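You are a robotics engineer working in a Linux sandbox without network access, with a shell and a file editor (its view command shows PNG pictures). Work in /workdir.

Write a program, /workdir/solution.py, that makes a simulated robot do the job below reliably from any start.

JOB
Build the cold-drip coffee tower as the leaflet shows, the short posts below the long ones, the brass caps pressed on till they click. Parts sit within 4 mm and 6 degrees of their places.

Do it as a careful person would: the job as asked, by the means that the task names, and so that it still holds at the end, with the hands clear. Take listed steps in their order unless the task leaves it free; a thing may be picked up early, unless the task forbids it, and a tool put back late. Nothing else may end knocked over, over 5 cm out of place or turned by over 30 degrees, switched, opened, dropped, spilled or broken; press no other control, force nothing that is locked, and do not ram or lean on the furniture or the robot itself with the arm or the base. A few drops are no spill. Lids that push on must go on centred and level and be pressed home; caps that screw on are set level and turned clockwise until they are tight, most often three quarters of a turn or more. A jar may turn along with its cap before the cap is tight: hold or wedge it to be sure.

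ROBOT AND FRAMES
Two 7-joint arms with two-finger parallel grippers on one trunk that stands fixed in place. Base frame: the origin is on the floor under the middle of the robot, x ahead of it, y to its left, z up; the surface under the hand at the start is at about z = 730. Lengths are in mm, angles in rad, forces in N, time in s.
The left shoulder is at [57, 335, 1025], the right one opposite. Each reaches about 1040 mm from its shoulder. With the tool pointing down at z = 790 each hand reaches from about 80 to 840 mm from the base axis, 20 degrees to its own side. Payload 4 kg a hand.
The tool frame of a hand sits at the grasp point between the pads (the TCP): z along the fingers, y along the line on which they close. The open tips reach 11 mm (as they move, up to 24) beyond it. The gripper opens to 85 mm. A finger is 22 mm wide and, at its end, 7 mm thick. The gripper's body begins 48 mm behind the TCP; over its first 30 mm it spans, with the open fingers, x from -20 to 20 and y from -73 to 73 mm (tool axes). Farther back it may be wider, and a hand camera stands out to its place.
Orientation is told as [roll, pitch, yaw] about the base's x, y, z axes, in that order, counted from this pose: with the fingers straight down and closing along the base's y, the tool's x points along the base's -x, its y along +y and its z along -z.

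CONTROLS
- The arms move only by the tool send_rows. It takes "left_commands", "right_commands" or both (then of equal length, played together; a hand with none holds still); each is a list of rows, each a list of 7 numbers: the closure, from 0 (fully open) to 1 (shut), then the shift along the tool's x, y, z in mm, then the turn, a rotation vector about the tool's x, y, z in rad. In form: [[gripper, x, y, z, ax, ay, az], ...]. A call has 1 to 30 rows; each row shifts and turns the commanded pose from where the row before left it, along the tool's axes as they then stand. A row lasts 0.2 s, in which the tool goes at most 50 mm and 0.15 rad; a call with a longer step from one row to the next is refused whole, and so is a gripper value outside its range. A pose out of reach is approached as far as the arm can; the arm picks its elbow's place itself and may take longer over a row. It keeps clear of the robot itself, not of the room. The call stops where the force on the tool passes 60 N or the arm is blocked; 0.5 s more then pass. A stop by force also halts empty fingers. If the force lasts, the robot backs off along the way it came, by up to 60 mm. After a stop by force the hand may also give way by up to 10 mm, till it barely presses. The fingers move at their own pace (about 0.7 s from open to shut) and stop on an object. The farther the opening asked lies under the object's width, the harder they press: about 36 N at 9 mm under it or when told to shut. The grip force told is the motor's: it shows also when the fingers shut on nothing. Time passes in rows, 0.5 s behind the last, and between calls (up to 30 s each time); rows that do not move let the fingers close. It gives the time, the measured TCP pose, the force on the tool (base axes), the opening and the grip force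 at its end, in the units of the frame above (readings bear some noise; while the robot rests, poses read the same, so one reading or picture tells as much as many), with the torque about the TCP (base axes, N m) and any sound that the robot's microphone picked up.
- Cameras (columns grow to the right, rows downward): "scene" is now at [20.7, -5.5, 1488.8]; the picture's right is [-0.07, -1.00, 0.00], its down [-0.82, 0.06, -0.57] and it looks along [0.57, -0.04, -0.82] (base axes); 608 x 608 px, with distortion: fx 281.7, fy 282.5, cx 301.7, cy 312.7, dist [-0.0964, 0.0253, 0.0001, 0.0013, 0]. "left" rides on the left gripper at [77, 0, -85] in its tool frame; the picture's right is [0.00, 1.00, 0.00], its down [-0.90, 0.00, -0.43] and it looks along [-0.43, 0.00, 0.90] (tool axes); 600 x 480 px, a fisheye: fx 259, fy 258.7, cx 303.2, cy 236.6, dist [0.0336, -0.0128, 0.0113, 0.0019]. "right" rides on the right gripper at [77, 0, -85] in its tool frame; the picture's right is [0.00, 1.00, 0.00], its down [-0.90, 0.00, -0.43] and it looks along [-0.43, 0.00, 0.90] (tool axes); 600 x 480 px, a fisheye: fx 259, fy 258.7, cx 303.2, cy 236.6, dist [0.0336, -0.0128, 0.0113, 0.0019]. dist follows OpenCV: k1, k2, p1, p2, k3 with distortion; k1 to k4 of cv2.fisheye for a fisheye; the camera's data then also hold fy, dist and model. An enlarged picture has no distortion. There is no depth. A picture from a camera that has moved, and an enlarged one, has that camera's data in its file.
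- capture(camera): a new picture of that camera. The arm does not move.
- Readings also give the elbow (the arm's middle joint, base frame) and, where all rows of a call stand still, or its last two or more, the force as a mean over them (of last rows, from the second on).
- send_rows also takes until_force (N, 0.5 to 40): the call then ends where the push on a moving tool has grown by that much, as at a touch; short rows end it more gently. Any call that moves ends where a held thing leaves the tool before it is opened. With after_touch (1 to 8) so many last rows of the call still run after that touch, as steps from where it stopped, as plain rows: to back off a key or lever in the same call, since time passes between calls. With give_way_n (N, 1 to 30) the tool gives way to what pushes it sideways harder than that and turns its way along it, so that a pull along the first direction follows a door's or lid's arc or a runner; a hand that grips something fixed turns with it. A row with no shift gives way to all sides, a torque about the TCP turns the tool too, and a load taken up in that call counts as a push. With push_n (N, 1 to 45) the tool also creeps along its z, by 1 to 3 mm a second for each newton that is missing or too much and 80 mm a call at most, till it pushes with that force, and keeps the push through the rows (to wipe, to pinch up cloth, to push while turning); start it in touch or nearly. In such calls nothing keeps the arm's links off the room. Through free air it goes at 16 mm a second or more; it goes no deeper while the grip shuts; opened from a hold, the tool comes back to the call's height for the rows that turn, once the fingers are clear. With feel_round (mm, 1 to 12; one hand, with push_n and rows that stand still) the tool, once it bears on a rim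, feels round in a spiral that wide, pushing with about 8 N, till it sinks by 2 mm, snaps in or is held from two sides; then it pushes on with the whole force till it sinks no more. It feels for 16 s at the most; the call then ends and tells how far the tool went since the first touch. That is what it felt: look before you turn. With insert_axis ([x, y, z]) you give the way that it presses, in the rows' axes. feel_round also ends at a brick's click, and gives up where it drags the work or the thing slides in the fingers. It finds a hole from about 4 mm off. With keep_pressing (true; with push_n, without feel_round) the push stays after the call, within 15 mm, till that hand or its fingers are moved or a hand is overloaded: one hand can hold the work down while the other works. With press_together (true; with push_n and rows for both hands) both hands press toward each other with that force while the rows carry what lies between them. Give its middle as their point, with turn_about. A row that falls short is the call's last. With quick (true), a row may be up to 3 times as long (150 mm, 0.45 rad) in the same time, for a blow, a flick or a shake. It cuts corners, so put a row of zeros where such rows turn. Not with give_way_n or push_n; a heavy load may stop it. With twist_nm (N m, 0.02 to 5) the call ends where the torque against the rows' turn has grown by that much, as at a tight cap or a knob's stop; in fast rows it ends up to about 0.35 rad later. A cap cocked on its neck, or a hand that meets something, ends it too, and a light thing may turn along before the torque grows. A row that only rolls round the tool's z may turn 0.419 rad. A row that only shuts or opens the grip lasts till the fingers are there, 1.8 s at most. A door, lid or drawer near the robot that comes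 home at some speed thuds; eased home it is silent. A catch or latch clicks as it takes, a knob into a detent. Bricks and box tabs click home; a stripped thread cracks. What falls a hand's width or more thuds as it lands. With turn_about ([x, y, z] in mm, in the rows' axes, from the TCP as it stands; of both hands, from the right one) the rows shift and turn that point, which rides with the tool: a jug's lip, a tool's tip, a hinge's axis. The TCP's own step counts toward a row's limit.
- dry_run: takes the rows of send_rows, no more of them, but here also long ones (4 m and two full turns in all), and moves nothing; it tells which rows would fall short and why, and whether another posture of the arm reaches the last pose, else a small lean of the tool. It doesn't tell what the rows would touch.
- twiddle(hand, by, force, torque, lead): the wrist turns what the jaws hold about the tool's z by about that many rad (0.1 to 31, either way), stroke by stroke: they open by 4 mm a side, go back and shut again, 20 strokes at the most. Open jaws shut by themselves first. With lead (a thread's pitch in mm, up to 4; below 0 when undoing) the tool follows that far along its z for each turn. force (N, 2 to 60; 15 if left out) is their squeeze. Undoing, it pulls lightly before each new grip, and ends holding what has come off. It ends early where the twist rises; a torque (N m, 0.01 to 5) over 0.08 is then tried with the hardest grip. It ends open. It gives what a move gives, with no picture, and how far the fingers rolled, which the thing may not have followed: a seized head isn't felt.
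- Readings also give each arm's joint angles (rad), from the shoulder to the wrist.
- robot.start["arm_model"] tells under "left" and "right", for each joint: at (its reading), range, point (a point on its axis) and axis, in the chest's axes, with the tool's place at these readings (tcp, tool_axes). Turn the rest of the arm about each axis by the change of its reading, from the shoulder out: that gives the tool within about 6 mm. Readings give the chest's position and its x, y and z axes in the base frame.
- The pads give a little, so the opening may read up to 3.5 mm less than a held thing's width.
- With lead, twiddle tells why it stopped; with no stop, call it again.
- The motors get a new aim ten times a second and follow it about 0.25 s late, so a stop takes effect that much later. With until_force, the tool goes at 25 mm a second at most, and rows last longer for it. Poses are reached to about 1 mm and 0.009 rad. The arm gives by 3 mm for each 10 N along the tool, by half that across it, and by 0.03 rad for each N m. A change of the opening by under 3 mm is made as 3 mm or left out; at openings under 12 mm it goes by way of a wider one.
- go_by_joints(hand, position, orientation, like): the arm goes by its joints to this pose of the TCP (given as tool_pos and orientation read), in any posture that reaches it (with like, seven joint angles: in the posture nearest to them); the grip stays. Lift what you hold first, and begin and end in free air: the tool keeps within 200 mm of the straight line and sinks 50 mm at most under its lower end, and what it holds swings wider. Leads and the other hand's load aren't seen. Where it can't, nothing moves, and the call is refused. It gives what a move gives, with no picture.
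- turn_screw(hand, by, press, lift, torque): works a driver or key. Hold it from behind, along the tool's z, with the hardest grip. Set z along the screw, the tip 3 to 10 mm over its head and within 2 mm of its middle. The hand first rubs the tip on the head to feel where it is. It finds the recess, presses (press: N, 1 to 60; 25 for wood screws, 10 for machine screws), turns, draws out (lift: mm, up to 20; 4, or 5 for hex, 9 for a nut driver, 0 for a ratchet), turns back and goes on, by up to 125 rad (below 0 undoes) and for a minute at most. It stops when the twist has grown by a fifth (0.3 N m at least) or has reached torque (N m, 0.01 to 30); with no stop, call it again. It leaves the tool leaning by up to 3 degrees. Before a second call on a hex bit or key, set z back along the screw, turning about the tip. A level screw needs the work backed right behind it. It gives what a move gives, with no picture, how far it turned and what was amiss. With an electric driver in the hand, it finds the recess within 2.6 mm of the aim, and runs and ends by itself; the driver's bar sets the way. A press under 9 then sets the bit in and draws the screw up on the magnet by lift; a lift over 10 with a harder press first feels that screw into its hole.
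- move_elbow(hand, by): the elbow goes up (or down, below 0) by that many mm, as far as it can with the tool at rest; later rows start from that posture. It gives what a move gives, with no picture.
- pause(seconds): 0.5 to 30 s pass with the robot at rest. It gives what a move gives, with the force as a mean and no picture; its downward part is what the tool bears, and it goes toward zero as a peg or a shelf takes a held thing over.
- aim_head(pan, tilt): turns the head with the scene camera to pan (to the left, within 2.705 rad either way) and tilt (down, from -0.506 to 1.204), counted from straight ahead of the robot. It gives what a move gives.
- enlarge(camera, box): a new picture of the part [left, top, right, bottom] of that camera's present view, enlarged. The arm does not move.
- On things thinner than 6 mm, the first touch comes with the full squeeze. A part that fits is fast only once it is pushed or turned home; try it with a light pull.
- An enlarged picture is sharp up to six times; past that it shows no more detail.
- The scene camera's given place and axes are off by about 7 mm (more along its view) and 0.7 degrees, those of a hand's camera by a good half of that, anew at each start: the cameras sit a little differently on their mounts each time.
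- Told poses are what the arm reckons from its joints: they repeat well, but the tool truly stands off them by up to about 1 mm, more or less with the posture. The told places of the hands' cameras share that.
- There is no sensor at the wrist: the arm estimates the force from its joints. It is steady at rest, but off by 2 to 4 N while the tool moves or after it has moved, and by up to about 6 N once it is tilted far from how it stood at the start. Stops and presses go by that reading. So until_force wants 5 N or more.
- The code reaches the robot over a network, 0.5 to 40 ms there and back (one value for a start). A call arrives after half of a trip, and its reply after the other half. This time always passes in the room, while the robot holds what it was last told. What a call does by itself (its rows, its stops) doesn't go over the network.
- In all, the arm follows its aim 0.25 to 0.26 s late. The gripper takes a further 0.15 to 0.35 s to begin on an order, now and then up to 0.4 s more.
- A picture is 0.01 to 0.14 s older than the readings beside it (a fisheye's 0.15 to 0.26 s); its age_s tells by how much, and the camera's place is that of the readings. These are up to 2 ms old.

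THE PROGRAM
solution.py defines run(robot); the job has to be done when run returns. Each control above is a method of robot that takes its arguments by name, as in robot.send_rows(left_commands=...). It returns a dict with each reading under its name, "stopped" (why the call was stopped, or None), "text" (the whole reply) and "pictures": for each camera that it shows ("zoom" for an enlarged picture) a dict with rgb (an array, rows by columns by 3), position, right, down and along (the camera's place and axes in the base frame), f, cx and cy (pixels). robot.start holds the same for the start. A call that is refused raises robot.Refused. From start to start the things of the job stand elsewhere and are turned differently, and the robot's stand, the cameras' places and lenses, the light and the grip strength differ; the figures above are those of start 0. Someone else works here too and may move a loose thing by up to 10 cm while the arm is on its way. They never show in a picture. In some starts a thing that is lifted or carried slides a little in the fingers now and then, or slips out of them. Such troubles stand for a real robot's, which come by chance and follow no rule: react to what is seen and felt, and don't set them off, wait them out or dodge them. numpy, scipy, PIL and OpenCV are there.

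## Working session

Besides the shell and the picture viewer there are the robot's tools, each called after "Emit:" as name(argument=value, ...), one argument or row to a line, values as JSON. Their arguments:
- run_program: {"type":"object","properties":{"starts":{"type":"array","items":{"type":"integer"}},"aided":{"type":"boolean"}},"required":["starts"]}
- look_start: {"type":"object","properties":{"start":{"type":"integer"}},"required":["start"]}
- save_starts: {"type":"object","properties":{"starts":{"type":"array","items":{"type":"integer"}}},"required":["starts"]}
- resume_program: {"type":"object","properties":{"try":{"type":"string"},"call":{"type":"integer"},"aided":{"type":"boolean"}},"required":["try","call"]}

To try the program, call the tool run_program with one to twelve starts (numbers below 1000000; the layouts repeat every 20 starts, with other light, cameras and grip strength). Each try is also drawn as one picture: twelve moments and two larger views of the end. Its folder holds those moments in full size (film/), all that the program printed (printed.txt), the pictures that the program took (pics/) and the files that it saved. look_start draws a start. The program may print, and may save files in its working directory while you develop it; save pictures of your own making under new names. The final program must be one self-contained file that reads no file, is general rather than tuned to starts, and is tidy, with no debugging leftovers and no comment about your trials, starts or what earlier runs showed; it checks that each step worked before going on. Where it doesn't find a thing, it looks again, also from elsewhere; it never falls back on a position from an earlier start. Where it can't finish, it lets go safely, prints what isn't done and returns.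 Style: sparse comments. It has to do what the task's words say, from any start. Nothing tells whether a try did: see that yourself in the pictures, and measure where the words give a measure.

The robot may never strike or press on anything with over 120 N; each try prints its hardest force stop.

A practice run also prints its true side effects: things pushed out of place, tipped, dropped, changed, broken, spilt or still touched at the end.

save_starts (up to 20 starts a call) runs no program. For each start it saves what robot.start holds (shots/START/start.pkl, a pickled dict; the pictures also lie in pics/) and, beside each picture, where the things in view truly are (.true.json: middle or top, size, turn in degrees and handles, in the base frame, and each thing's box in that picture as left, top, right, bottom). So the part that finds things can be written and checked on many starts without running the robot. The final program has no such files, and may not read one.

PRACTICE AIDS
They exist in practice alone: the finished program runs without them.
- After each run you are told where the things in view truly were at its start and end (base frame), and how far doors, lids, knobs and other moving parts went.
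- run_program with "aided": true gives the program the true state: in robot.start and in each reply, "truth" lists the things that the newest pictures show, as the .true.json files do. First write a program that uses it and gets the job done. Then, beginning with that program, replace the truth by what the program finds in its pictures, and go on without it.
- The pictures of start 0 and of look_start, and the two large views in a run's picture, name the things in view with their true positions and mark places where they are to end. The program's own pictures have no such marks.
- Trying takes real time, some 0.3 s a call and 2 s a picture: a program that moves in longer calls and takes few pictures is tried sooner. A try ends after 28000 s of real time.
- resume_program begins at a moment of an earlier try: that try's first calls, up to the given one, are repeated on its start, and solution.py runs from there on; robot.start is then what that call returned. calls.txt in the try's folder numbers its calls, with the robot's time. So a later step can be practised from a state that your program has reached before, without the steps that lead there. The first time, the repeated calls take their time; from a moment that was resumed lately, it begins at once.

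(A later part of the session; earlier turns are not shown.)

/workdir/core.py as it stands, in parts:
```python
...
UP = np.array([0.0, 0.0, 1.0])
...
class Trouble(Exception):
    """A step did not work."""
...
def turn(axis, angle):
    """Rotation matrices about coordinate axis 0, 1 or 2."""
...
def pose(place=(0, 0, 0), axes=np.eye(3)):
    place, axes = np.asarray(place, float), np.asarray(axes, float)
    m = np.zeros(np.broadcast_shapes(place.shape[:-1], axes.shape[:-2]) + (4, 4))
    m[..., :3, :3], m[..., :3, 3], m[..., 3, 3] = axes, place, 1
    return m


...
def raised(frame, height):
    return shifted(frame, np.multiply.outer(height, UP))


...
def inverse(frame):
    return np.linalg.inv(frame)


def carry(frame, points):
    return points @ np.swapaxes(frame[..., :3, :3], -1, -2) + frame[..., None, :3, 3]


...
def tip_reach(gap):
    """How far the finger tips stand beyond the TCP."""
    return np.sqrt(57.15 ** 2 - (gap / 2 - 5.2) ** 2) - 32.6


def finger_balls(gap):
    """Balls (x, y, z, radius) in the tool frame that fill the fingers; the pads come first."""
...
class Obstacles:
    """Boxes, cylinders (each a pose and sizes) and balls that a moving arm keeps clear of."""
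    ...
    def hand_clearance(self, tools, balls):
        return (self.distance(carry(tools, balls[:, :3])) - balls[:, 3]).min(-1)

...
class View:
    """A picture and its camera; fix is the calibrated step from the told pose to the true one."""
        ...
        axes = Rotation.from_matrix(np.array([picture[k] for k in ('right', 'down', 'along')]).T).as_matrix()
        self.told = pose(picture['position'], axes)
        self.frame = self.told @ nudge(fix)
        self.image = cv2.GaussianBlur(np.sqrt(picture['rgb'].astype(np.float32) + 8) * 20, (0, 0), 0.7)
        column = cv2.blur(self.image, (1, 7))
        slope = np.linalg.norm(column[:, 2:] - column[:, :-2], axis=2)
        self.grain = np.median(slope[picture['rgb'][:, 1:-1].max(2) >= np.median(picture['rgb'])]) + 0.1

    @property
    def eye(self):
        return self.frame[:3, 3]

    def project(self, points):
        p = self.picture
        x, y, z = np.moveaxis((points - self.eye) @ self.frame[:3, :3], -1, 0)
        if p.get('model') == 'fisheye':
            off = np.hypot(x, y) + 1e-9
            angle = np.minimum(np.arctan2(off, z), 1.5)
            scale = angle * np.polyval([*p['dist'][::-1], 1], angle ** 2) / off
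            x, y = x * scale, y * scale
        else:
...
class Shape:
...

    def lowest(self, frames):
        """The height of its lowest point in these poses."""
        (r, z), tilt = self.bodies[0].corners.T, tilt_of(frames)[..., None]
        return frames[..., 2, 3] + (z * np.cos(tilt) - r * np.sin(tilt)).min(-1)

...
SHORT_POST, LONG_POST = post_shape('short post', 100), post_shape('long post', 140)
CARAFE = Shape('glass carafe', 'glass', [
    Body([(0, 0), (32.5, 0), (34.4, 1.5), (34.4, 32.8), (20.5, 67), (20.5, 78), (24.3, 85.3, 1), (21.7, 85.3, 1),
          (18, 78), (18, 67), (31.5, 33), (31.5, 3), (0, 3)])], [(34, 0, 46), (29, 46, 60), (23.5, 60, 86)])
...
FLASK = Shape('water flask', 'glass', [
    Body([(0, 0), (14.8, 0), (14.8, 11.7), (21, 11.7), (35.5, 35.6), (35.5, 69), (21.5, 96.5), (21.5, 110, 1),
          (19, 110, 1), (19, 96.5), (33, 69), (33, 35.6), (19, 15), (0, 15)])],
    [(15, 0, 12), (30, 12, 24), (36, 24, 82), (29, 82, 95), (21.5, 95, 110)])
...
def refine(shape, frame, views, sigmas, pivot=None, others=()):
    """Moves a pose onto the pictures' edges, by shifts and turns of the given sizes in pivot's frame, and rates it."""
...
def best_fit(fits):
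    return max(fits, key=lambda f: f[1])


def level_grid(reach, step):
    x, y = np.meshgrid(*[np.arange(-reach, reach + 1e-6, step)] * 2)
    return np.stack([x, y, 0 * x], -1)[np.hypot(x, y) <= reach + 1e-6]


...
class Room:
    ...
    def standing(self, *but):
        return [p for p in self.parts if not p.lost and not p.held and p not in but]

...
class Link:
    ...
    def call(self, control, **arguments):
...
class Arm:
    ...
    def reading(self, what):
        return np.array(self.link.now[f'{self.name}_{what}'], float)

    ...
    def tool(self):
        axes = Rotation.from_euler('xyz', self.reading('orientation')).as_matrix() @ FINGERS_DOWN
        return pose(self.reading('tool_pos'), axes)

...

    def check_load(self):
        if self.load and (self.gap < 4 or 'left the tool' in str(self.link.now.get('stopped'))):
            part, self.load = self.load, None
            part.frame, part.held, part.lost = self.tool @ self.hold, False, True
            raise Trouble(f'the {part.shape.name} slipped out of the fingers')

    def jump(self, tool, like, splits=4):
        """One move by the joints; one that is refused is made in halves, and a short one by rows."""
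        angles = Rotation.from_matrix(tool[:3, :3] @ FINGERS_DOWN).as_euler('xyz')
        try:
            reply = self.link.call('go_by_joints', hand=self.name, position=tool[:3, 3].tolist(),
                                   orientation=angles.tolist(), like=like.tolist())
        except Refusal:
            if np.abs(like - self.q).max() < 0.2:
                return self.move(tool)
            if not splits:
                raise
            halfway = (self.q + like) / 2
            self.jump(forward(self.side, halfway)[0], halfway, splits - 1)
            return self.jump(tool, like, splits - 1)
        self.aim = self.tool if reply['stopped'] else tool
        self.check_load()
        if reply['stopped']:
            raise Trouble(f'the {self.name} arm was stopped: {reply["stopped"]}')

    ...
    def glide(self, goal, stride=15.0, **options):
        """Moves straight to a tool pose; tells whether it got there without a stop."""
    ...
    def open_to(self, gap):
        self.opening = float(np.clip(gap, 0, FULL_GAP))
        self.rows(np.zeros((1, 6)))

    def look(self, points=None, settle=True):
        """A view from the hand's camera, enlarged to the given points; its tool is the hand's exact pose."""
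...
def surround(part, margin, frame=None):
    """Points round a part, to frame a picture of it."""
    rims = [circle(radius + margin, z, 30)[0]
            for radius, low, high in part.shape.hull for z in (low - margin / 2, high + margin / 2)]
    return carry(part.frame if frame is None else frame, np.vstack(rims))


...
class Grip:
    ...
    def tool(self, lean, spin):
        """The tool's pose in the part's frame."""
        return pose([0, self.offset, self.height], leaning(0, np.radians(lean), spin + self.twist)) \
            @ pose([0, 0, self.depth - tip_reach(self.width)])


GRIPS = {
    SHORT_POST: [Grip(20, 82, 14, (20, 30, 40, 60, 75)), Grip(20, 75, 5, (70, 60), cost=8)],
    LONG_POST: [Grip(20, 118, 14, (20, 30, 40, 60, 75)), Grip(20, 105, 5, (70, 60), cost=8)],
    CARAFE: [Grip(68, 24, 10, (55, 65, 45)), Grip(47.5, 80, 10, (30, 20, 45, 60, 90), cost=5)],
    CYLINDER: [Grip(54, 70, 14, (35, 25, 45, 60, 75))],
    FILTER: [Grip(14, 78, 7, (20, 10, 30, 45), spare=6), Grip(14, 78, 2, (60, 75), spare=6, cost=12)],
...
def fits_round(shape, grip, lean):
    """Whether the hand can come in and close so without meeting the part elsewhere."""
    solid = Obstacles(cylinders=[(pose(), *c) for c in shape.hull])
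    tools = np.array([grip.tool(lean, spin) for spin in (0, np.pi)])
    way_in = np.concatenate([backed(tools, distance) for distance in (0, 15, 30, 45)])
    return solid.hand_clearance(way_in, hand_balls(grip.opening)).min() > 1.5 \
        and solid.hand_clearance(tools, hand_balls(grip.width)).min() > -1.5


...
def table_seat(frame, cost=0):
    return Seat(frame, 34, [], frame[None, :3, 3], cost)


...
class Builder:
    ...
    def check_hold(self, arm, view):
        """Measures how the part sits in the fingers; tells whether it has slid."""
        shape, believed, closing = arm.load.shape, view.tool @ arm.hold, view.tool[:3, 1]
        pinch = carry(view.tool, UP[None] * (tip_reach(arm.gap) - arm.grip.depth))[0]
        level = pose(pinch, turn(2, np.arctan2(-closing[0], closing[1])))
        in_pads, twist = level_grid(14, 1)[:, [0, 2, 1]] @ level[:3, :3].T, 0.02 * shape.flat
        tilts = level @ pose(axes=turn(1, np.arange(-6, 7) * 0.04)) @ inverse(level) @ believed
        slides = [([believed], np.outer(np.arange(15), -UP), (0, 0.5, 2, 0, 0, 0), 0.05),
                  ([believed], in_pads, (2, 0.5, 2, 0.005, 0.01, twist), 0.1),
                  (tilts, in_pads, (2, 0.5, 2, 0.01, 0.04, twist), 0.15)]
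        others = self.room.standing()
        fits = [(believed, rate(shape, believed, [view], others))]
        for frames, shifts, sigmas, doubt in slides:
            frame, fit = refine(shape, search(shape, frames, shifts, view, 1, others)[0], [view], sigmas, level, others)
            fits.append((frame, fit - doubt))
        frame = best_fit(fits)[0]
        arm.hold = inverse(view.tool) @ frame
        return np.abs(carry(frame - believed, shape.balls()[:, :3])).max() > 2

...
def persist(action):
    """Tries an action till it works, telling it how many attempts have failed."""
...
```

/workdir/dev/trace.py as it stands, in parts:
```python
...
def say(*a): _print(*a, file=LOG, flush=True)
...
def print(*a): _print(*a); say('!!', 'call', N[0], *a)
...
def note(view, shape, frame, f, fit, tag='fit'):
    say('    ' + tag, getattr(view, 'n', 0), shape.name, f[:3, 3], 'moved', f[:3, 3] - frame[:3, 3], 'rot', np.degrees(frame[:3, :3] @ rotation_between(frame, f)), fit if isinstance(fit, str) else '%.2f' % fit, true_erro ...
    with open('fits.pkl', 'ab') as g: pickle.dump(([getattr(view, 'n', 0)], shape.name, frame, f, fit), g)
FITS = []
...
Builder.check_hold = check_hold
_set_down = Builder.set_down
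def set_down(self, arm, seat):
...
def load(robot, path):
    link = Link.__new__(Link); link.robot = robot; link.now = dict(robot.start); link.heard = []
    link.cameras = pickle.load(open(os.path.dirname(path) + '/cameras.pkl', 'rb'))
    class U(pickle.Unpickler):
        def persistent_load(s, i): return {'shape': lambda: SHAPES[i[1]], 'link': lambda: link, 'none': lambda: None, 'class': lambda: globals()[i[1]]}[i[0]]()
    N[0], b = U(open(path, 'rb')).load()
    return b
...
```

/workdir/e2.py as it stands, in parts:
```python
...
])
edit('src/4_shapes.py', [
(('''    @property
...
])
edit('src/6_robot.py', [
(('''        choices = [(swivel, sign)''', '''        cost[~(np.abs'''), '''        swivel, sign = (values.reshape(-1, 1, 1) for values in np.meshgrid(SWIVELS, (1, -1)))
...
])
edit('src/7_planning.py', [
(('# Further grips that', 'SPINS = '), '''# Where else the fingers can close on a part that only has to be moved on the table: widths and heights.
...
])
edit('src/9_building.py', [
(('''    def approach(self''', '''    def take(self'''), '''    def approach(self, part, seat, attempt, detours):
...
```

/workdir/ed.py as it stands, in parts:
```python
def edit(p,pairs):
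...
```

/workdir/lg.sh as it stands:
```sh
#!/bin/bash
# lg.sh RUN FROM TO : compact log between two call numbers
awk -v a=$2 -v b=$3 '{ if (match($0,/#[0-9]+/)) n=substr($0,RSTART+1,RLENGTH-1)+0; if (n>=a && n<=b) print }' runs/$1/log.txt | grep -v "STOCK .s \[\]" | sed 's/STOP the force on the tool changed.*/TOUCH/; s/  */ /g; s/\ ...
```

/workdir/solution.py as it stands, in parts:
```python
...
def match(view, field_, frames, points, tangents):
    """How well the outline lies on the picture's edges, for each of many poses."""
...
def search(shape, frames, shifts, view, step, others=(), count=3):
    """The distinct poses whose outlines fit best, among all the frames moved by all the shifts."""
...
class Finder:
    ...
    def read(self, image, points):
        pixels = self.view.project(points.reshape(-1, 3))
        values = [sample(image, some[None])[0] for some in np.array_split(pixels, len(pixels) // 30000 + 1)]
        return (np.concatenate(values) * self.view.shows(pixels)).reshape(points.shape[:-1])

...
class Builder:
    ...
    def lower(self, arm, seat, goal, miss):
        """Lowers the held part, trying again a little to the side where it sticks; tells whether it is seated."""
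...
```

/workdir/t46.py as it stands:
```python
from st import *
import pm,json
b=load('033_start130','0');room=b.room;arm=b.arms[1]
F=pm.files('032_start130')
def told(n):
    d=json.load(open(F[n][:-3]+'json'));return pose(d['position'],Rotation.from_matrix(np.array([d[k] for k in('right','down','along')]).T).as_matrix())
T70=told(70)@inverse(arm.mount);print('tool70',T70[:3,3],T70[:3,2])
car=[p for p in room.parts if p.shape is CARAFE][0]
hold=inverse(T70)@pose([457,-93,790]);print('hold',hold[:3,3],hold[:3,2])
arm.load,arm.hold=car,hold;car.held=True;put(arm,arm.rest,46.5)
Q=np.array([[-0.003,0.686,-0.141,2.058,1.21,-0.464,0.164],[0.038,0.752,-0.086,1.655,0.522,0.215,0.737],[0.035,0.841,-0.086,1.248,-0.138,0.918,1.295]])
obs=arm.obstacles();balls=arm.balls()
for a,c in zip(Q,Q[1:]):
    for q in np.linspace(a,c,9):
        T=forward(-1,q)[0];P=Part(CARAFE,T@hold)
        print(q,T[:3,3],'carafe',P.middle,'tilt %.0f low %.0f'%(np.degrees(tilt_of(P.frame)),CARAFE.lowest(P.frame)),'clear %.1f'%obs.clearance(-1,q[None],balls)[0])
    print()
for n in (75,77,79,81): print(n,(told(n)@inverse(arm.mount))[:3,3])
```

```bash
cd /workdir
cat > t47.py <<'E'
import glob,re,numpy as np
ev=[];sl=[];carries=0
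for f in sorted(glob.glob('runs/0[123]*/log.txt')):
    run=f.split('/')[1]
    if int(run[:3])<15: continue
    inj='inject' in open(f[:-7]+'solution.py').read().lower() or 'DROP' in open(f[:-7]+'solution.py').read()
    last=None;name=''
    for l in open(f):
        m=re.match(r'\s*#(\d+) t\d+ ([lr]) (\w+).* gap ([\d.]+) g(\d+)(.*)',l)
        if l.startswith('PLAN'): name=' '.join(l.split()[1:3])+' '+re.search(r'w\d+',l).group(0)
        if m:
            n,h,k,gap,g=int(m[1]),m[2],m[3],float(m[4]),int(m[5])
            if last and last[1]==h and last[3]>15 and last[2]>4 and g>15 and abs(gap-last[2])>1.2 and not (k=='rows1' and '[0. 0. 0.]' in l):
                ev.append((run,n,name,k,last[2],gap,'inj' if inj else '',m[6][:40]))
            last=(n,h,gap,g)
        m=re.match(r'\s*SLID (\d+) (\w+ \w+) .*moved \[(.*?)\] rot \[(.*?)\]',l)
        if m: sl.append((run,int(m[1]),m[2],np.array(m[3].split(),float),np.array(m[4].split(),float)))
        carries+='SEATED' in l
print(carries,'carries')
for e in ev:
    if e[5]>4: print(e)
print('out',sum(e[5]<=4 for e in ev))
for s in sl:
    if np.linalg.norm(s[3])>7: print(s)
print(len(sl),'slides')
E
python3 t47.py | cut -c1-170
```

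```text
1233 carries
('016_start23', 645, 'brass cap w19', 'joints', 18.8, 16.5, '', "  ['heard: pop, thud']")
('016_start26', 152, 'round shelf w68', 'rows8', 66.8, 65.5, '', '  ')
('018_start34', 656, 'long post w20', 'rows8', 19.9, 9.1, 'inj', ' STOP the held thing left the tool; the ')
('021_start46', 155, 'round shelf w68', 'rows8', 67.6, 65.5, 'inj', '  ')
('022_start58', 95, 'glass carafe w68', 'joints', 61.2, 55.1, 'inj', '  ')
('022_start58', 96, 'glass carafe w68', 'joints', 55.1, 45.9, 'inj', '  ')
('025_start66', 157, 'round shelf w68', 'rows8', 67.2, 65.5, '', '  ')
('028_start75', 321, 'round shelf w68', 'joints', 68.8, 65.5, '', '  ')
('030_start106', 172, 'round shelf w68', 'rows10', 68.8, 66.5, '', ' STOP the force on the tool changed by a')
('031_start117', 107, 'short post w20', 'joints', 20.0, 9.7, 'inj', ' STOP the held thing left the tool; the ')
('031_start121', 548, 'brass cap w19', 'joints', 18.4, 15.5, 'inj', "  ['heard: pop']")
('033_start130', 77, 'glass carafe w68', 'joints', 67.5, 66.1, '', '  ')
out 33
('016_start23', 646, 'brass cap', array([-4.6, -0.3, 10.1]), array([0. , 0.2, 0. ]))
('018_start34', 87, 'glass carafe', array([-1.7, -3.6,  8.6]), array([-5. ,  3.3,  0. ]))
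('018_start34', 222, 'short post', array([-23.7,  -8.9,   0.5]), array([-5.2, 13.9, -0.2]))
('018_start36', 443, 'long post', array([14.5, 15.6, 14.1]), array([ 8.6, -8.4,  0. ]))
('018_start36', 455, 'long post', array([3.7, 8.9, 2.7]), array([ 1.2, -0.6,  0. ]))
('018_start36', 458, 'long post', array([ 1.2, -0.3, -8. ]), array([ 0., -0.,  0.]))
('018_start36', 543, 'drip valve', array([ 0.1, -0.1, 11.8]), array([-0.4, -0.1, -0. ]))
('018_start36', 553, 'drip valve', array([-0. , -0.1, 13.7]), array([-1. , -0.1,  0. ]))
('025_start67', 553, 'flask stopper', array([ -0.5,  -1.9, -12. ]), array([-5.5,  1.3,  0. ]))
('028_start101', 481, 'flask stopper', array([-0. , -0.7, -8.6]), array([ 0.,  0., -0.]))
('028_start75', 323, 'round shelf', array([ -0.8,  -8. , -10.1]), array([ 0.1,  0.2, -0.8]))
('028_start77', 295, 'long post', array([  0. ,   0. , -12.2]), array([-0., -0.,  0.]))
('030_start106', 174, 'round shelf', array([ 1.6, -2.2, -8.2]), array([0.1, 0.2, 0.9]))
('031_start117', 377, 'long post', array([ -0.8,  -0.6, -17.1]), array([-0.2,  0.4,  0. ]))
('031_start117', 426, 'long post', array([ -0.4,  -0.1, -16.1]), array([0.3, 0.3, 0. ]))
('031_start121', 531, 'brass cap', array([ 1.8, -3.8, -8.1]), array([-0.1, -0. ,  0. ]))
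('031_start121', 544, 'brass cap', array([-13.4,   0.8,   5.5]), array([-0. , -0.1, -0. ]))
('031_start122', 605, 'brass cap', array([-4. , -6.7,  6.6]), array([-8.4,  4.7, -0. ]))
91 slides
```

```bash
cd /workdir && ./lg.sh 031_start117 103 122 150; echo; ./lg.sh 018_start34 654 664 150; cat dev/drop3.py; grep -l "TRUE new place.*tower base" runs/*/log.txt; grep -h "left the tool" runs/0[23]*/log.txt | grep -o "[a-z]* at.*" | sed 's/at.*gap/gap/' | awk '{print $1,$3}' | sort | uniq -c | sort -k3 -n | tail -12
```

```text
 #103 l rows1 [0 0 0] at [434.2 260.1 836.4] F [-1 1 0] gap 20.0 g36 
 settle 104 short post [435.9 257 744 ] moved [0.1 -0.2 0 ] rot [-0.2 0 -2.3] 0.80 ERR [-0.2 0.2 0 ] tilt 0/0
 #105 l rows8 [20.5 0 -56.4] at [435.1 259.6 896.1] F [-1 1 0] gap 20.0 g37 
 hold 106 short post [436.5 256.8 803.2] moved [0 0 0] rot [0 0 0] 0.76 0.76 0.78 0.78 ERR [0.5 -0.1 0.2] tilt 0/0
 #107 l joints at [430.7 298.9 878.9] F [0 2 -1] gap 9.7 g37 STOP the held thing left the tool; the commanded pose is now the measured o 
!! call 107 Trouble: the short post slipped out of the fingers.
STATE 1_1 call 107 real 438
 #109 l joints at [701.8 459.3 1306.2] F [-1 3 0] gap 9.7 g37 
 TRUE new place #111 short post [762 467 1267] tilt 55 from nearest 601
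 SCENE 117
 STOCK 3s ['short post LOST', 'drip valve [466 -407 760]']
 SCENE 125
 STOCK 4s ['short post LOST', 'drip valve [466 -407 760]']

 #654 l rows1 [0 0 0] at [548.1 191.9 872.1] F [-1 0 2] gap 19.9 g36 
 settle 655 long post [545.7 188.5 744 ] moved [-0.5 -0.2 0 ] rot [-0.2 0.1 2.3] 0.81 ERR [-0.2 0.8 0 ] tilt 0/0
 #656 l rows8 [20.5 0 -56.4] at [547.5 192 931.6] F [-2 -1 1] gap 9.1 g35 STOP the held thing left the tool; the commanded pose is now the measured o 
 #657 l rows1 [0 0 0] at [547.5 192 931.6] F [-2 -1 1] gap 33.9 g0 
 #658 l rows5 [0 0 -60] at [557.8 210 988.2] F [0 0 1] gap 33.9 g0 
!! call 658 Trouble: the long post slipped out of the fingers.
STATE m8_2 call 658 real 1743
 #660 l joints at [702.2 458.9 1305.5] F [-2 -1 -1] gap 33.9 g0 
 TRUE new place #662 long post [550 183 828] tilt 0 from nearest 6
 SCENE 668
 STOCK 2s ['long post [548 183 828]']
PLAN long post [548 183 744] left cost 1.4 w20 lean 20 head 105 4s


# ================= practice: drop parts on purpose to exercise the recovery
DROP = dict(rng=None, at=None, steps=None, count=3)
_take = Builder.take
def take(self, part, plan):
    d = DROP
    if d['rng'] is None:
        d['rng'] = np.random.default_rng(int(abs(self.link.robot.start['left_tool_pos'][0]) * 10 + self.link.robot.start['pictures']['scene']['f'] * 100))
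        weights = np.array([.5, .3, .3, .3, .5, .5, 1.5, .3, .3, .3, .5, 3, 3, 0.01, 1.5, 1, 1.5])
        d['steps'] = set(d['rng'].choice(17, d['count'], replace=False, p=weights / weights.sum()).tolist()); say('!! DROPS AT', sorted(d['steps']))
    d['at'] = None
    if self.done in d['steps'] and plan.seat.takers:
        d['steps'].remove(self.done); d['at'] = d['rng'].uniform(-0.5, 1)
    _take(self, part, plan)
Builder.take = take
def let_fall(arm):
    DROP['at'] = None; say('!! DROP', N[0], arm.load.shape.name, (arm.tool @ arm.hold)[:3, 3])
    arm.open_to(arm.gap + 16); arm.link.call('pause', seconds=1.0); arm.open_to(0); arm.link.now['stopped'] = 'left the tool'
_move = Arm.move
def move(self, goal, stride=15.0):
    if self.load and DROP['at'] is not None and DROP['at'] < 0:
        _move(self, raised(self.aim, 60 + 80 * DROP['at']), stride); let_fall(self); self.check_load()
    _move(self, goal, stride)
Arm.move = move
_follow = Arm.follow
def follow(self, goal, tool=None):
    if self.load and DROP['at'] is not None:
        route = np.array(find_route(self.side, self.q, goal, self.balls(), self.obstacles(), self.rest, True))
        s = np.r_[0, np.cumsum(np.abs(np.diff(route, axis=0)).max(1))]; at = DROP['at'] * s[-1]
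        stops = [q for q, u in zip(route, s) if u <= at] + [np.array([np.interp(at, s, c) for c in route.T])]
        for a, b in zip(stops, stops[1:]):
            for q in short_legs(self.side, a, b): self.jump(forward(self.side, q)[0], q)
        let_fall(self); self.check_load()
    _follow(self, goal, tool)
Arm.follow = follow
ATTEMPTS = 7
runs/021_start49/log.txt
runs/022_start54/log.txt
runs/031_start117/log.txt
runs/031_start121/log.txt
runs/031_start122/log.txt
      1 gap g28
      1 gap g32
      1 gap g33
      1 gap g35
      2 gap g0
      2 gap g1
      3 gap g30
      5 gap g2
      6 gap g34
     15 joints 0.0
      1 joints 9.7
      1 joints 32.9
```

```bash
cd /workdir && grep -H "left the tool" runs/0[123]*/log.txt | grep -v "gap 0.0" | sed 's/STOP.*//; s/  */ /g' | cut -c1-150; echo; ./lg.sh 031_start117 122 200 130 | grep -v "STOCK\|SCENE" | head -30; cat dev/res.py; cat ed.py
```

```text
runs/014_start22/log.txt: #60 t115 r rows8 [ 30. 0. -52.] at [457.3 -36. 866.4] F [-1. 0. 2.] gap 36.0 g0 
runs/018_start33/log.txt: #464 t1002 l rows3 [ 0. 0. -23.6] at [655.6 176.8 771.2] F [-2. -0. -1.] gap 27.2 g2 
runs/018_start33/log.txt: #1197 t2424 l rows8 [ 0. 0. -60.] at [679.3 220.1 778.1] F [ 1. -1. 1.] gap 5.8 g2 
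runs/018_start33/log.txt: #1384 t2834 l joints at [694. 217.2 806.1] F [-1. -1. 0.] gap 38.1 g1 
runs/018_start33/log.txt:!! call 1385 Trouble: the left arm was stopped: stopped (left hand): the held thing left the tool; the commanded pose is now 
runs/018_start34/log.txt: #433 t940 r rows8 [ 0. 0. -60.] at [ 686.9 -246.9 782.9] F [-2. 1. -1.] gap 58.1 g0 
runs/018_start34/log.txt: #656 t1294 l rows8 [ 20.5 0. -56.4] at [547.5 192. 931.6] F [-2. -1. 1.] gap 9.1 g35 
runs/018_start36/log.txt: #926 t1652 l rows8 [ 0. 0. -60.] at [634.9 381.5 797.1] F [ 2. 2. -1.] gap 29.6 g2 
runs/020_start43/log.txt: #244 t471 r rows8 [ 34.4 0. -49.1] at [ 452.2 -226.2 865.2] F [-1. 1. 0.] gap 42.3 g0 
runs/020_start44/log.txt: #195 t384 r rows4 [ 0. 0. -26.9] at [ 749.6 -278.9 774.8] F [-0. -1. 1.] gap 56.9 g1 
runs/022_start56/log.txt: #462 t957 l rows8 [ 0. 0. -60.] at [687.4 286.5 780.2] F [-0. 1. -1.] gap 57.6 g0 
runs/025_start69/log.txt: #475 t981 r rows8 [ 25.4 0. -54.4] at [ 644.3 -447.4 838.3] F [ 1. -1. -2.] gap 28.3 g2 
runs/025_start71/log.txt: #161 t346 r rows8 [ 0. 0. -60.] at [ 723.1 -216.8 790.4] F [-0. -1. -2.] gap 35.6 g2 
runs/025_start72/log.txt: #166 t356 r rows8 [ 0. 0. -60.] at [ 642.4 -188.5 807.6] F [-0. 1. 0.] gap 39.5 g2 
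runs/025_start72/log.txt: #351 t727 l rows8 [ 0. 0. -60.] at [588.2 224.5 800. ] F [ 1. 1. -2.] gap 32.3 g2 
runs/028_start77/log.txt: #76 t193 r rows8 [ 30. 0. -52.] at [ 458.5 -144.3 860.1] F [-1. 1. -2.] gap 30.7 g2 
runs/030_start104/log.txt: #157 t340 r rows8 [ 0. 0. -60.] at [ 751.2 -279.5 785.8] F [-0. 0. 1.] gap 57.7 g1 
runs/030_start109/log.txt: #163 t344 r joints at [ 668.2 -162.9 933.6] F [ 1. -1. 0.] gap 32.9 g2 
runs/031_start117/log.txt: #107 t241 l joints at [430.7 298.9 878.9] F [ 0. 2. -1.] gap 9.7 g37 

 #126 l joints at [509.6 327.5 1044.7] F [0 0 0] gap 9.7 g37 
 #127 l joints at [277.1 312.1 1043 ] F [-1 1 -1] gap 9.7 g36 
 TRUE new place #128 short post [321 307 986] tilt 31 from nearest 218
 #129 l joints at [508 321.7 1041.8] F [-2 2 -1] gap 9.7 g37 
 #130 l joints at [701.7 459.2 1305.9] F [0 2 -2] gap 9.7 g36 
 #131 r joints at [612.9 -28.9 1062.4] F [1 1 0] gap 61.2 g0 
 #132 r joints at [350.7 167 952.5] F [2 1 -1] gap 61.2 g0 
 #134 r joints at [570.5 -207 1135.2] F [0 0 0] gap 61.2 g0 
 #135 r joints at [401.9 -383.2 1004.9] F [-1 1 -1] gap 61.2 g0 
 #136 r joints at [355.7 -315.2 1012.6] F [-1 1 0] gap 61.2 g0 
 #138 r joints at [441.5 -291.2 1070.4] F [1 1 1] gap 61.2 g0 
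 #139 r joints at [410.4 -357.1 995 ] F [0 2 0] gap 61.2 g0 
 #140 r joints at [714.2 -295.7 1305.7] F [-1 0 -1] gap 61.2 g0 
 #141 l joints at [675.8 109.1 1073 ] F [1 2 -1] gap 9.7 g36 
 #142 l joints at [419.9 -180.3 953.1] F [-1 1 0] gap 9.7 g37 
 TRUE new place #143 short post [445 -216 895] tilt 30 from nearest 364
 #144 l joints at [429.9 -278.1 924.5] F [0 1 -1] gap 9.7 g36 
 #145 l rows1 [0 0 0] at [430 -277 925.5] F [-2 1 -1] gap 85.3 g0 
 TRUE new place #146 short post [420 -248 740] tilt 90 from nearest 160
 #147 l joints at [236 -323.5 881.3] F [-1 0 0] gap 85.3 g0 
 #148 l joints at [390.2 -209.4 831.9] F [0 1 -2] gap 85.3 g0 
 #149 l rows1 [0 0 0] at [390.3 -209.6 831.9] F [0 1 -2] gap 85.3 g0 
 #151 l joints at [729.4 20.7 996.2] F [0 2 -1] gap 85.3 g0 
 #152 l joints at [701.4 459.1 1305.5] F [-2 3 0] gap 85.3 g0 
 #153 r joints at [467.2 -371.9 886 ] F [-1 0 0] gap 61.2 g0 
 #154 r rows1 [0 0 0] at [467.4 -371.9 887.1] F [-1 0 0] gap 85.3 g0 
 !! PIN [146, 150, 155] 12s 146 short post [427.4 -368.8 760.8] moved [-129.8 18.5 20.8] rot [10.2 0.2 -176.9] 0.28 ERR [70.9 -117
!! call 155 Trouble: the short post is not where it was.
STATE 1_2 call 155 real 623
 #157 r joints at [713.6 -296.2 1306.2] F [-2 2 -2] gap 85.3 g0 


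def resumed(robot): return load(robot, '/workdir/runs/028_start76/state_13_2.pkl')
def edit(p,pairs):
    s=open(p).read()
    for a,b in pairs:
        if isinstance(a,tuple):
            i=s.index(a[0]);j=s.index(a[1],i) if a[1] else len(s);s=s[:i]+b+s[j:]
        else:
            assert a in s,(p,a);s=s.replace(a,b)
    open(p,'w').write(s)
```

```bash
cd /workdir && python3 - <<'E'
from ed import edit
edit('src/6_robot.py', [(("    def check_load(self):", "    def jump(self"), '''    def pinch(self, tool):
        """The point at which the fingers hold the load."""
        return tool[:3, 3] + tool[:3, 2] * (tip_reach(self.gap) - self.grip.depth)

    def check_load(self):
        """Notices a load that has left the fingers, or has slid on till they caught it where it is narrower."""
        part, told = self.load, 'left the tool' in str(self.link.now.get('stopped'))
        if not part or (abs(self.gap - self.grip.width) < 7 and not told):
            return
        self.load, believed = None, self.tool @ self.hold
        self.link.call('pause', seconds=1)
        if self.gap > 4 and self.reading('grasp_force') > 10:
            frame = self.find_load(part, believed)
            if np.linalg.norm((frame - part.frame)[:3, 3]) > 8:
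                self.load, self.grip, self.hold = part, replace(self.grip, width=self.gap), inverse(self.tool) @ frame
                sag = part.shape.lowest(believed) - part.shape.lowest(frame)
                self.glide(raised(self.aim, max(sag, 0)), 5, until_force=10)
                raise Trouble(f'the {part.shape.name} slid in the fingers')
            self.open_to(self.grip.opening)
            believed = frame
        part.frame, part.held, part.lost = believed, False, True
        raise Trouble(f'the {part.shape.name} slipped out of the fingers')

    def find_load(self, part, believed):
        """The pose of a part that has slid along its axis and swung between the pads."""
        shape, view, others = part.shape, self.look(surround(part, 50, believed)), self.room.standing()
        pivot = pose(self.pinch(view.tool), view.tool[:3, :3])
        swings = pivot @ pose(axes=turn(1, np.arange(-7, 8) * 0.08)) @ inverse(pivot)
        frames = (swings[:, None] @ believed @ pose(np.outer(np.arange(-80, 81, 4), UP))).reshape(-1, 4, 4)
        looseness = np.abs(shape_solid(shape).hand_clearance(inverse(frames) @ view.tool, finger_balls(self.gap)))
        in_pads = level_grid(8, 2)[:, [0, 2, 1]] @ pivot[:3, :3].T
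        frames = search(shape, frames[looseness < looseness.min() + 4], in_pads, view, 2, others, count=6)
        return best_fit(refine(shape, frame, [view], (2, 0.5, 2, 0.01, 0.04, 0), pivot, others) for frame in frames)[0]

''')])
edit('src/4_shapes.py', [('''    def lowest(self, frames):''', '''    @property
    def solid(self):
        return Obstacles(cylinders=[(pose(), *cylinder) for cylinder in self.hull])

    def lowest(self, frames):''')])
edit('src/6_robot.py', [('shape_solid(shape)', 'shape.solid')])
edit('src/7_planning.py', [('''    solid = Obstacles(cylinders=[(pose(), *c) for c in shape.hull])
''', ''), ('return solid.hand_clearance(way_in', 'return shape.solid.hand_clearance(way_in'), ('and solid.hand_clearance(tools', 'and shape.solid.hand_clearance(tools')])
edit('src/9_building.py', [('''        pinch = carry(view.tool, UP[None] * (tip_reach(arm.gap) - arm.grip.depth))[0]
        level = pose(pinch, turn''', '''        level = pose(arm.pinch(view.tool), turn''')])
E
./build.sh; awk 'length>120' solution.py
cat > dev/slide.py <<'E'


# ================= practice: let parts hang by their narrow ends, as after a caught slip
SLIDES = {CARAFE: (50, 56), SHORT_POST: (34, 52), LONG_POST: (38, 56), FLASK: (48, 54)}
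SL = dict(todo=None, rng=np.random.default_rng(), mute=0, done=set())
_take2, _move2, _jump2, _check_load = Builder.take, Arm.move, Arm.jump, Arm.check_load
def take(self, part, plan):
    fresh = part.shape in SLIDES and plan.seat.takers and self.done not in SL['done'] and self.done in SLIDE_STEPS
    SL['todo'] = fresh and plan.grip is GRIPS[part.shape][0] and SL['rng'].uniform(*SLIDES[part.shape])
    if SL['todo']: SL['done'].add(self.done)
    _take2(self, part, plan)
def move(self, goal, stride=15.0):
    if self.load and SL['todo']:
        by, SL['todo'], SL['mute'] = SL['todo'], None, 1
        self.open_to(self.grip.opening); _move2(self, raised(self.aim, by), 8); self.open_to(0)
        say('!! SLIDE', N[0], self.load.shape.name, round(by), 'gap', self.gap)
        if SL['rng'].random() < 0.25:
            SL['mute'] = 0; self.check_load()
        goal = raised(goal, by - 25)
        _move2(self, goal, stride)
        if SL['rng'].random() < 0.3: SL['mute'] = 0
        return self.check_load()
    _move2(self, goal, stride)
def jump(self, tool, like, splits=4):
    SL['mute'] = 0
    return _jump2(self, tool, like, splits)
def check_load(self):
    if not SL['mute']: _check_load(self)
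_check_hold2 = Builder.check_hold
Builder.take, Arm.move, Arm.jump, Arm.check_load = take, move, jump, check_load
Builder.check_hold = lambda self, arm, view: False if SL['mute'] else _check_hold2(self, arm, view)
SLIDE_STEPS = (0, 1, 3, 7, 8, 15)
E
python3 - <<'E'
from ed import edit
edit('dev/trace.py', [('''_set_down = Builder.set_down''', '''_find_load = Arm.find_load
def find_load(self, part, believed):
    t = time.time(); QUIET[0] += 1; FITS.clear(); f = _find_load(self, part, believed); QUIET[0] -= 1
    v = View.__new__(View); v.n = N[0]
    note(v, part.shape, believed, f, ' '.join('%.2f' % f for f in FITS), '!! FOUND %.0fs' % (time.time() - t)); return f
Arm.find_load = find_load
_set_down = Builder.set_down''')])
E
cat > dev/res.py <<'E'


def resumed(robot):
    b = load(robot, '/workdir/runs/033_start130/state_0.pkl')
    arm, car = b.arms[1], next(p for p in b.room.parts if p.shape is CARAFE)
    arm.load, arm.grip, arm.opening, arm.aim = car, GRIPS[CARAFE][0], 0, arm.tool
    arm.hold = np.array(HOLD); car.held = car.taken = True; b.origin = [table_seat(car.frame)]; B[0] = b; N[0] = 71
    real = b.do_step
    def first(number, attempt):
        del b.do_step; arm.check_load()
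    b.do_step = lambda number, attempt: arm.check_load() if number == 0 and not attempt else real(number, attempt)
    b.build = lambda: persist(partial(b.do_step, 0))
    return b
E
python3 - <<'E' >> dev/res.py
import io,contextlib
with contextlib.redirect_stdout(io.StringIO()): exec(open('t46.py').read())
print('HOLD =',hold.round(5).tolist())
E
tail -2 dev/res.py; ./build.sh trace res; cp /workdir/core.py /workdir/keep/clean_core.py
```

```text
    return b
HOLD = [[0.14632, 0.55621, 0.81806, -18.59748], [0.96643, -0.25692, 0.00183, 0.55566], [0.21119, 0.79033, -0.57513, 21.40848], [0.0, 0.0, 0.0, 1.0]]
```

Emit:
resume_program(
  try="032_start130",
  call=71,
  aided=true,
)

```text
start 130: the program ran to its end; ended at 191 s after 3 calls; force stops 0; side effects: drip carafe is still touched; picture: runs/037_start130/film.png
truly, at the start (base frame, mm): tower base middle [682.0, -99.0, 749.0], turned -87.0 degrees; glass carafe middle [458.0, -93.0, 773.0], turned 69.0 degrees; short post middle [439.0, 175.0, 808.0], turned -99.0 degrees; short post middle [430.0, 115.0, 808.0], turned -99.0 degrees; short post middle [420.0, 56.0, 808.0], turned -99.0 degrees; round shelf middle [670.0, 116.0, 736.0], turned -87.0 degrees; long post middle [498.0, 165.0, 828.0], turned -99.0 degrees; long post middle [489.0, 106.0, 828.0], turned -99.0 degrees; long post middle [480.0, 47.0, 828.0], turned -99.0 degrees; round shelf middle [687.0, -337.0, 736.0], turned -89.0 degrees; glass cylinder middle [543.0, -248.0, 775.0], turned -60.0 degrees; coffee filter middle [536.0, -354.0, 772.0], turned 48.0 degrees; drip valve middle [446.0, -367.0, 754.0], turned 18.0 degrees; water flask middle [637.0, -465.0, 811.0], turned -90.0 degrees; flask stopper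 middle [523.0, -555.0, 745.0], turned -22.0 degrees; brass cap middle [527.0, 246.0, 739.0], turned 153.0 degrees
truly, at the end (base frame, mm): tower base middle [683.0, -99.0, 749.0], turned -87.0 degrees; glass carafe middle [598.0, -130.0, 881.0], turned 60.0 degrees; short post middle [439.0, 175.0, 808.0], turned -99.0 degrees; short post middle [430.0, 115.0, 808.0], turned -99.0 degrees; short post middle [420.0, 56.0, 808.0], turned -99.0 degrees; round shelf middle [670.0, 116.0, 736.0], turned -87.0 degrees; long post middle [498.0, 165.0, 828.0], turned -99.0 degrees; long post middle [489.0, 106.0, 828.0], turned -99.0 degrees; long post middle [480.0, 47.0, 828.0], turned -99.0 degrees; round shelf middle [687.0, -337.0, 736.0], turned -89.0 degrees; glass cylinder middle [543.0, -248.0, 775.0], turned -60.0 degrees; coffee filter middle [536.0, -354.0, 772.0], turned 48.0 degrees; drip valve middle [446.0, -367.0, 754.0], turned 18.0 degrees; water flask middle [637.0, -465.0, 811.0], turned -90.0 degrees; flask stopper middle [523.0, -555.0, 745.0], turned -22.0 degrees; brass cap middle [527.0, 246.0, 739.0], turned 153.0 degrees
Trouble: the glass carafe slid in the fingers.
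Traceback (most recent call last):
  File "solution.py", line 2413, in run
    try: _run(robot)
         ~~~~^^^^^^^
  File "solution.py", line 2262, in run
    builder.build()
    ~~~~~~~~~~~~~^^
  File "solution.py", line 2427, in <lambda>
    b.build = lambda: persist(partial(b.do_step, 0))
                      ~~~~~~~^^^^^^^^^^^^^^^^^^^^^^^
  File "solution.py", line 2253, in persist
    return action(attempt)
  File "solution.py", line 2426, in <lambda>
    b.do_step = lambda number, attempt: arm.check_load() if number == 0 and not attempt else real(number, attempt)
                                                                                             ~~~~^^^^^^^^^^^^^^^^^
  File "solution.py", line 2402, in do_step
    save(self, '%d%s' % (number, '_%d' % attempt if attempt else '')); return _do_step(self, number, attempt)
    ~~~~^^^^^^^^^^^^^^^^^^^^^^^^^^^^^^^^^^^^^^^^^^^^^^^^^^^^^^^^^^^^^
  File "solution.py", line 2391, in save
    with open('state_%s.pkl' % name, 'wb') as f: P(f).dump((N[0], b))
                                                 ~~~~~~~~~^^^^^^^^^^^
AttributeError: Can't get local object 'resumed.<locals>.<lambda>'
```

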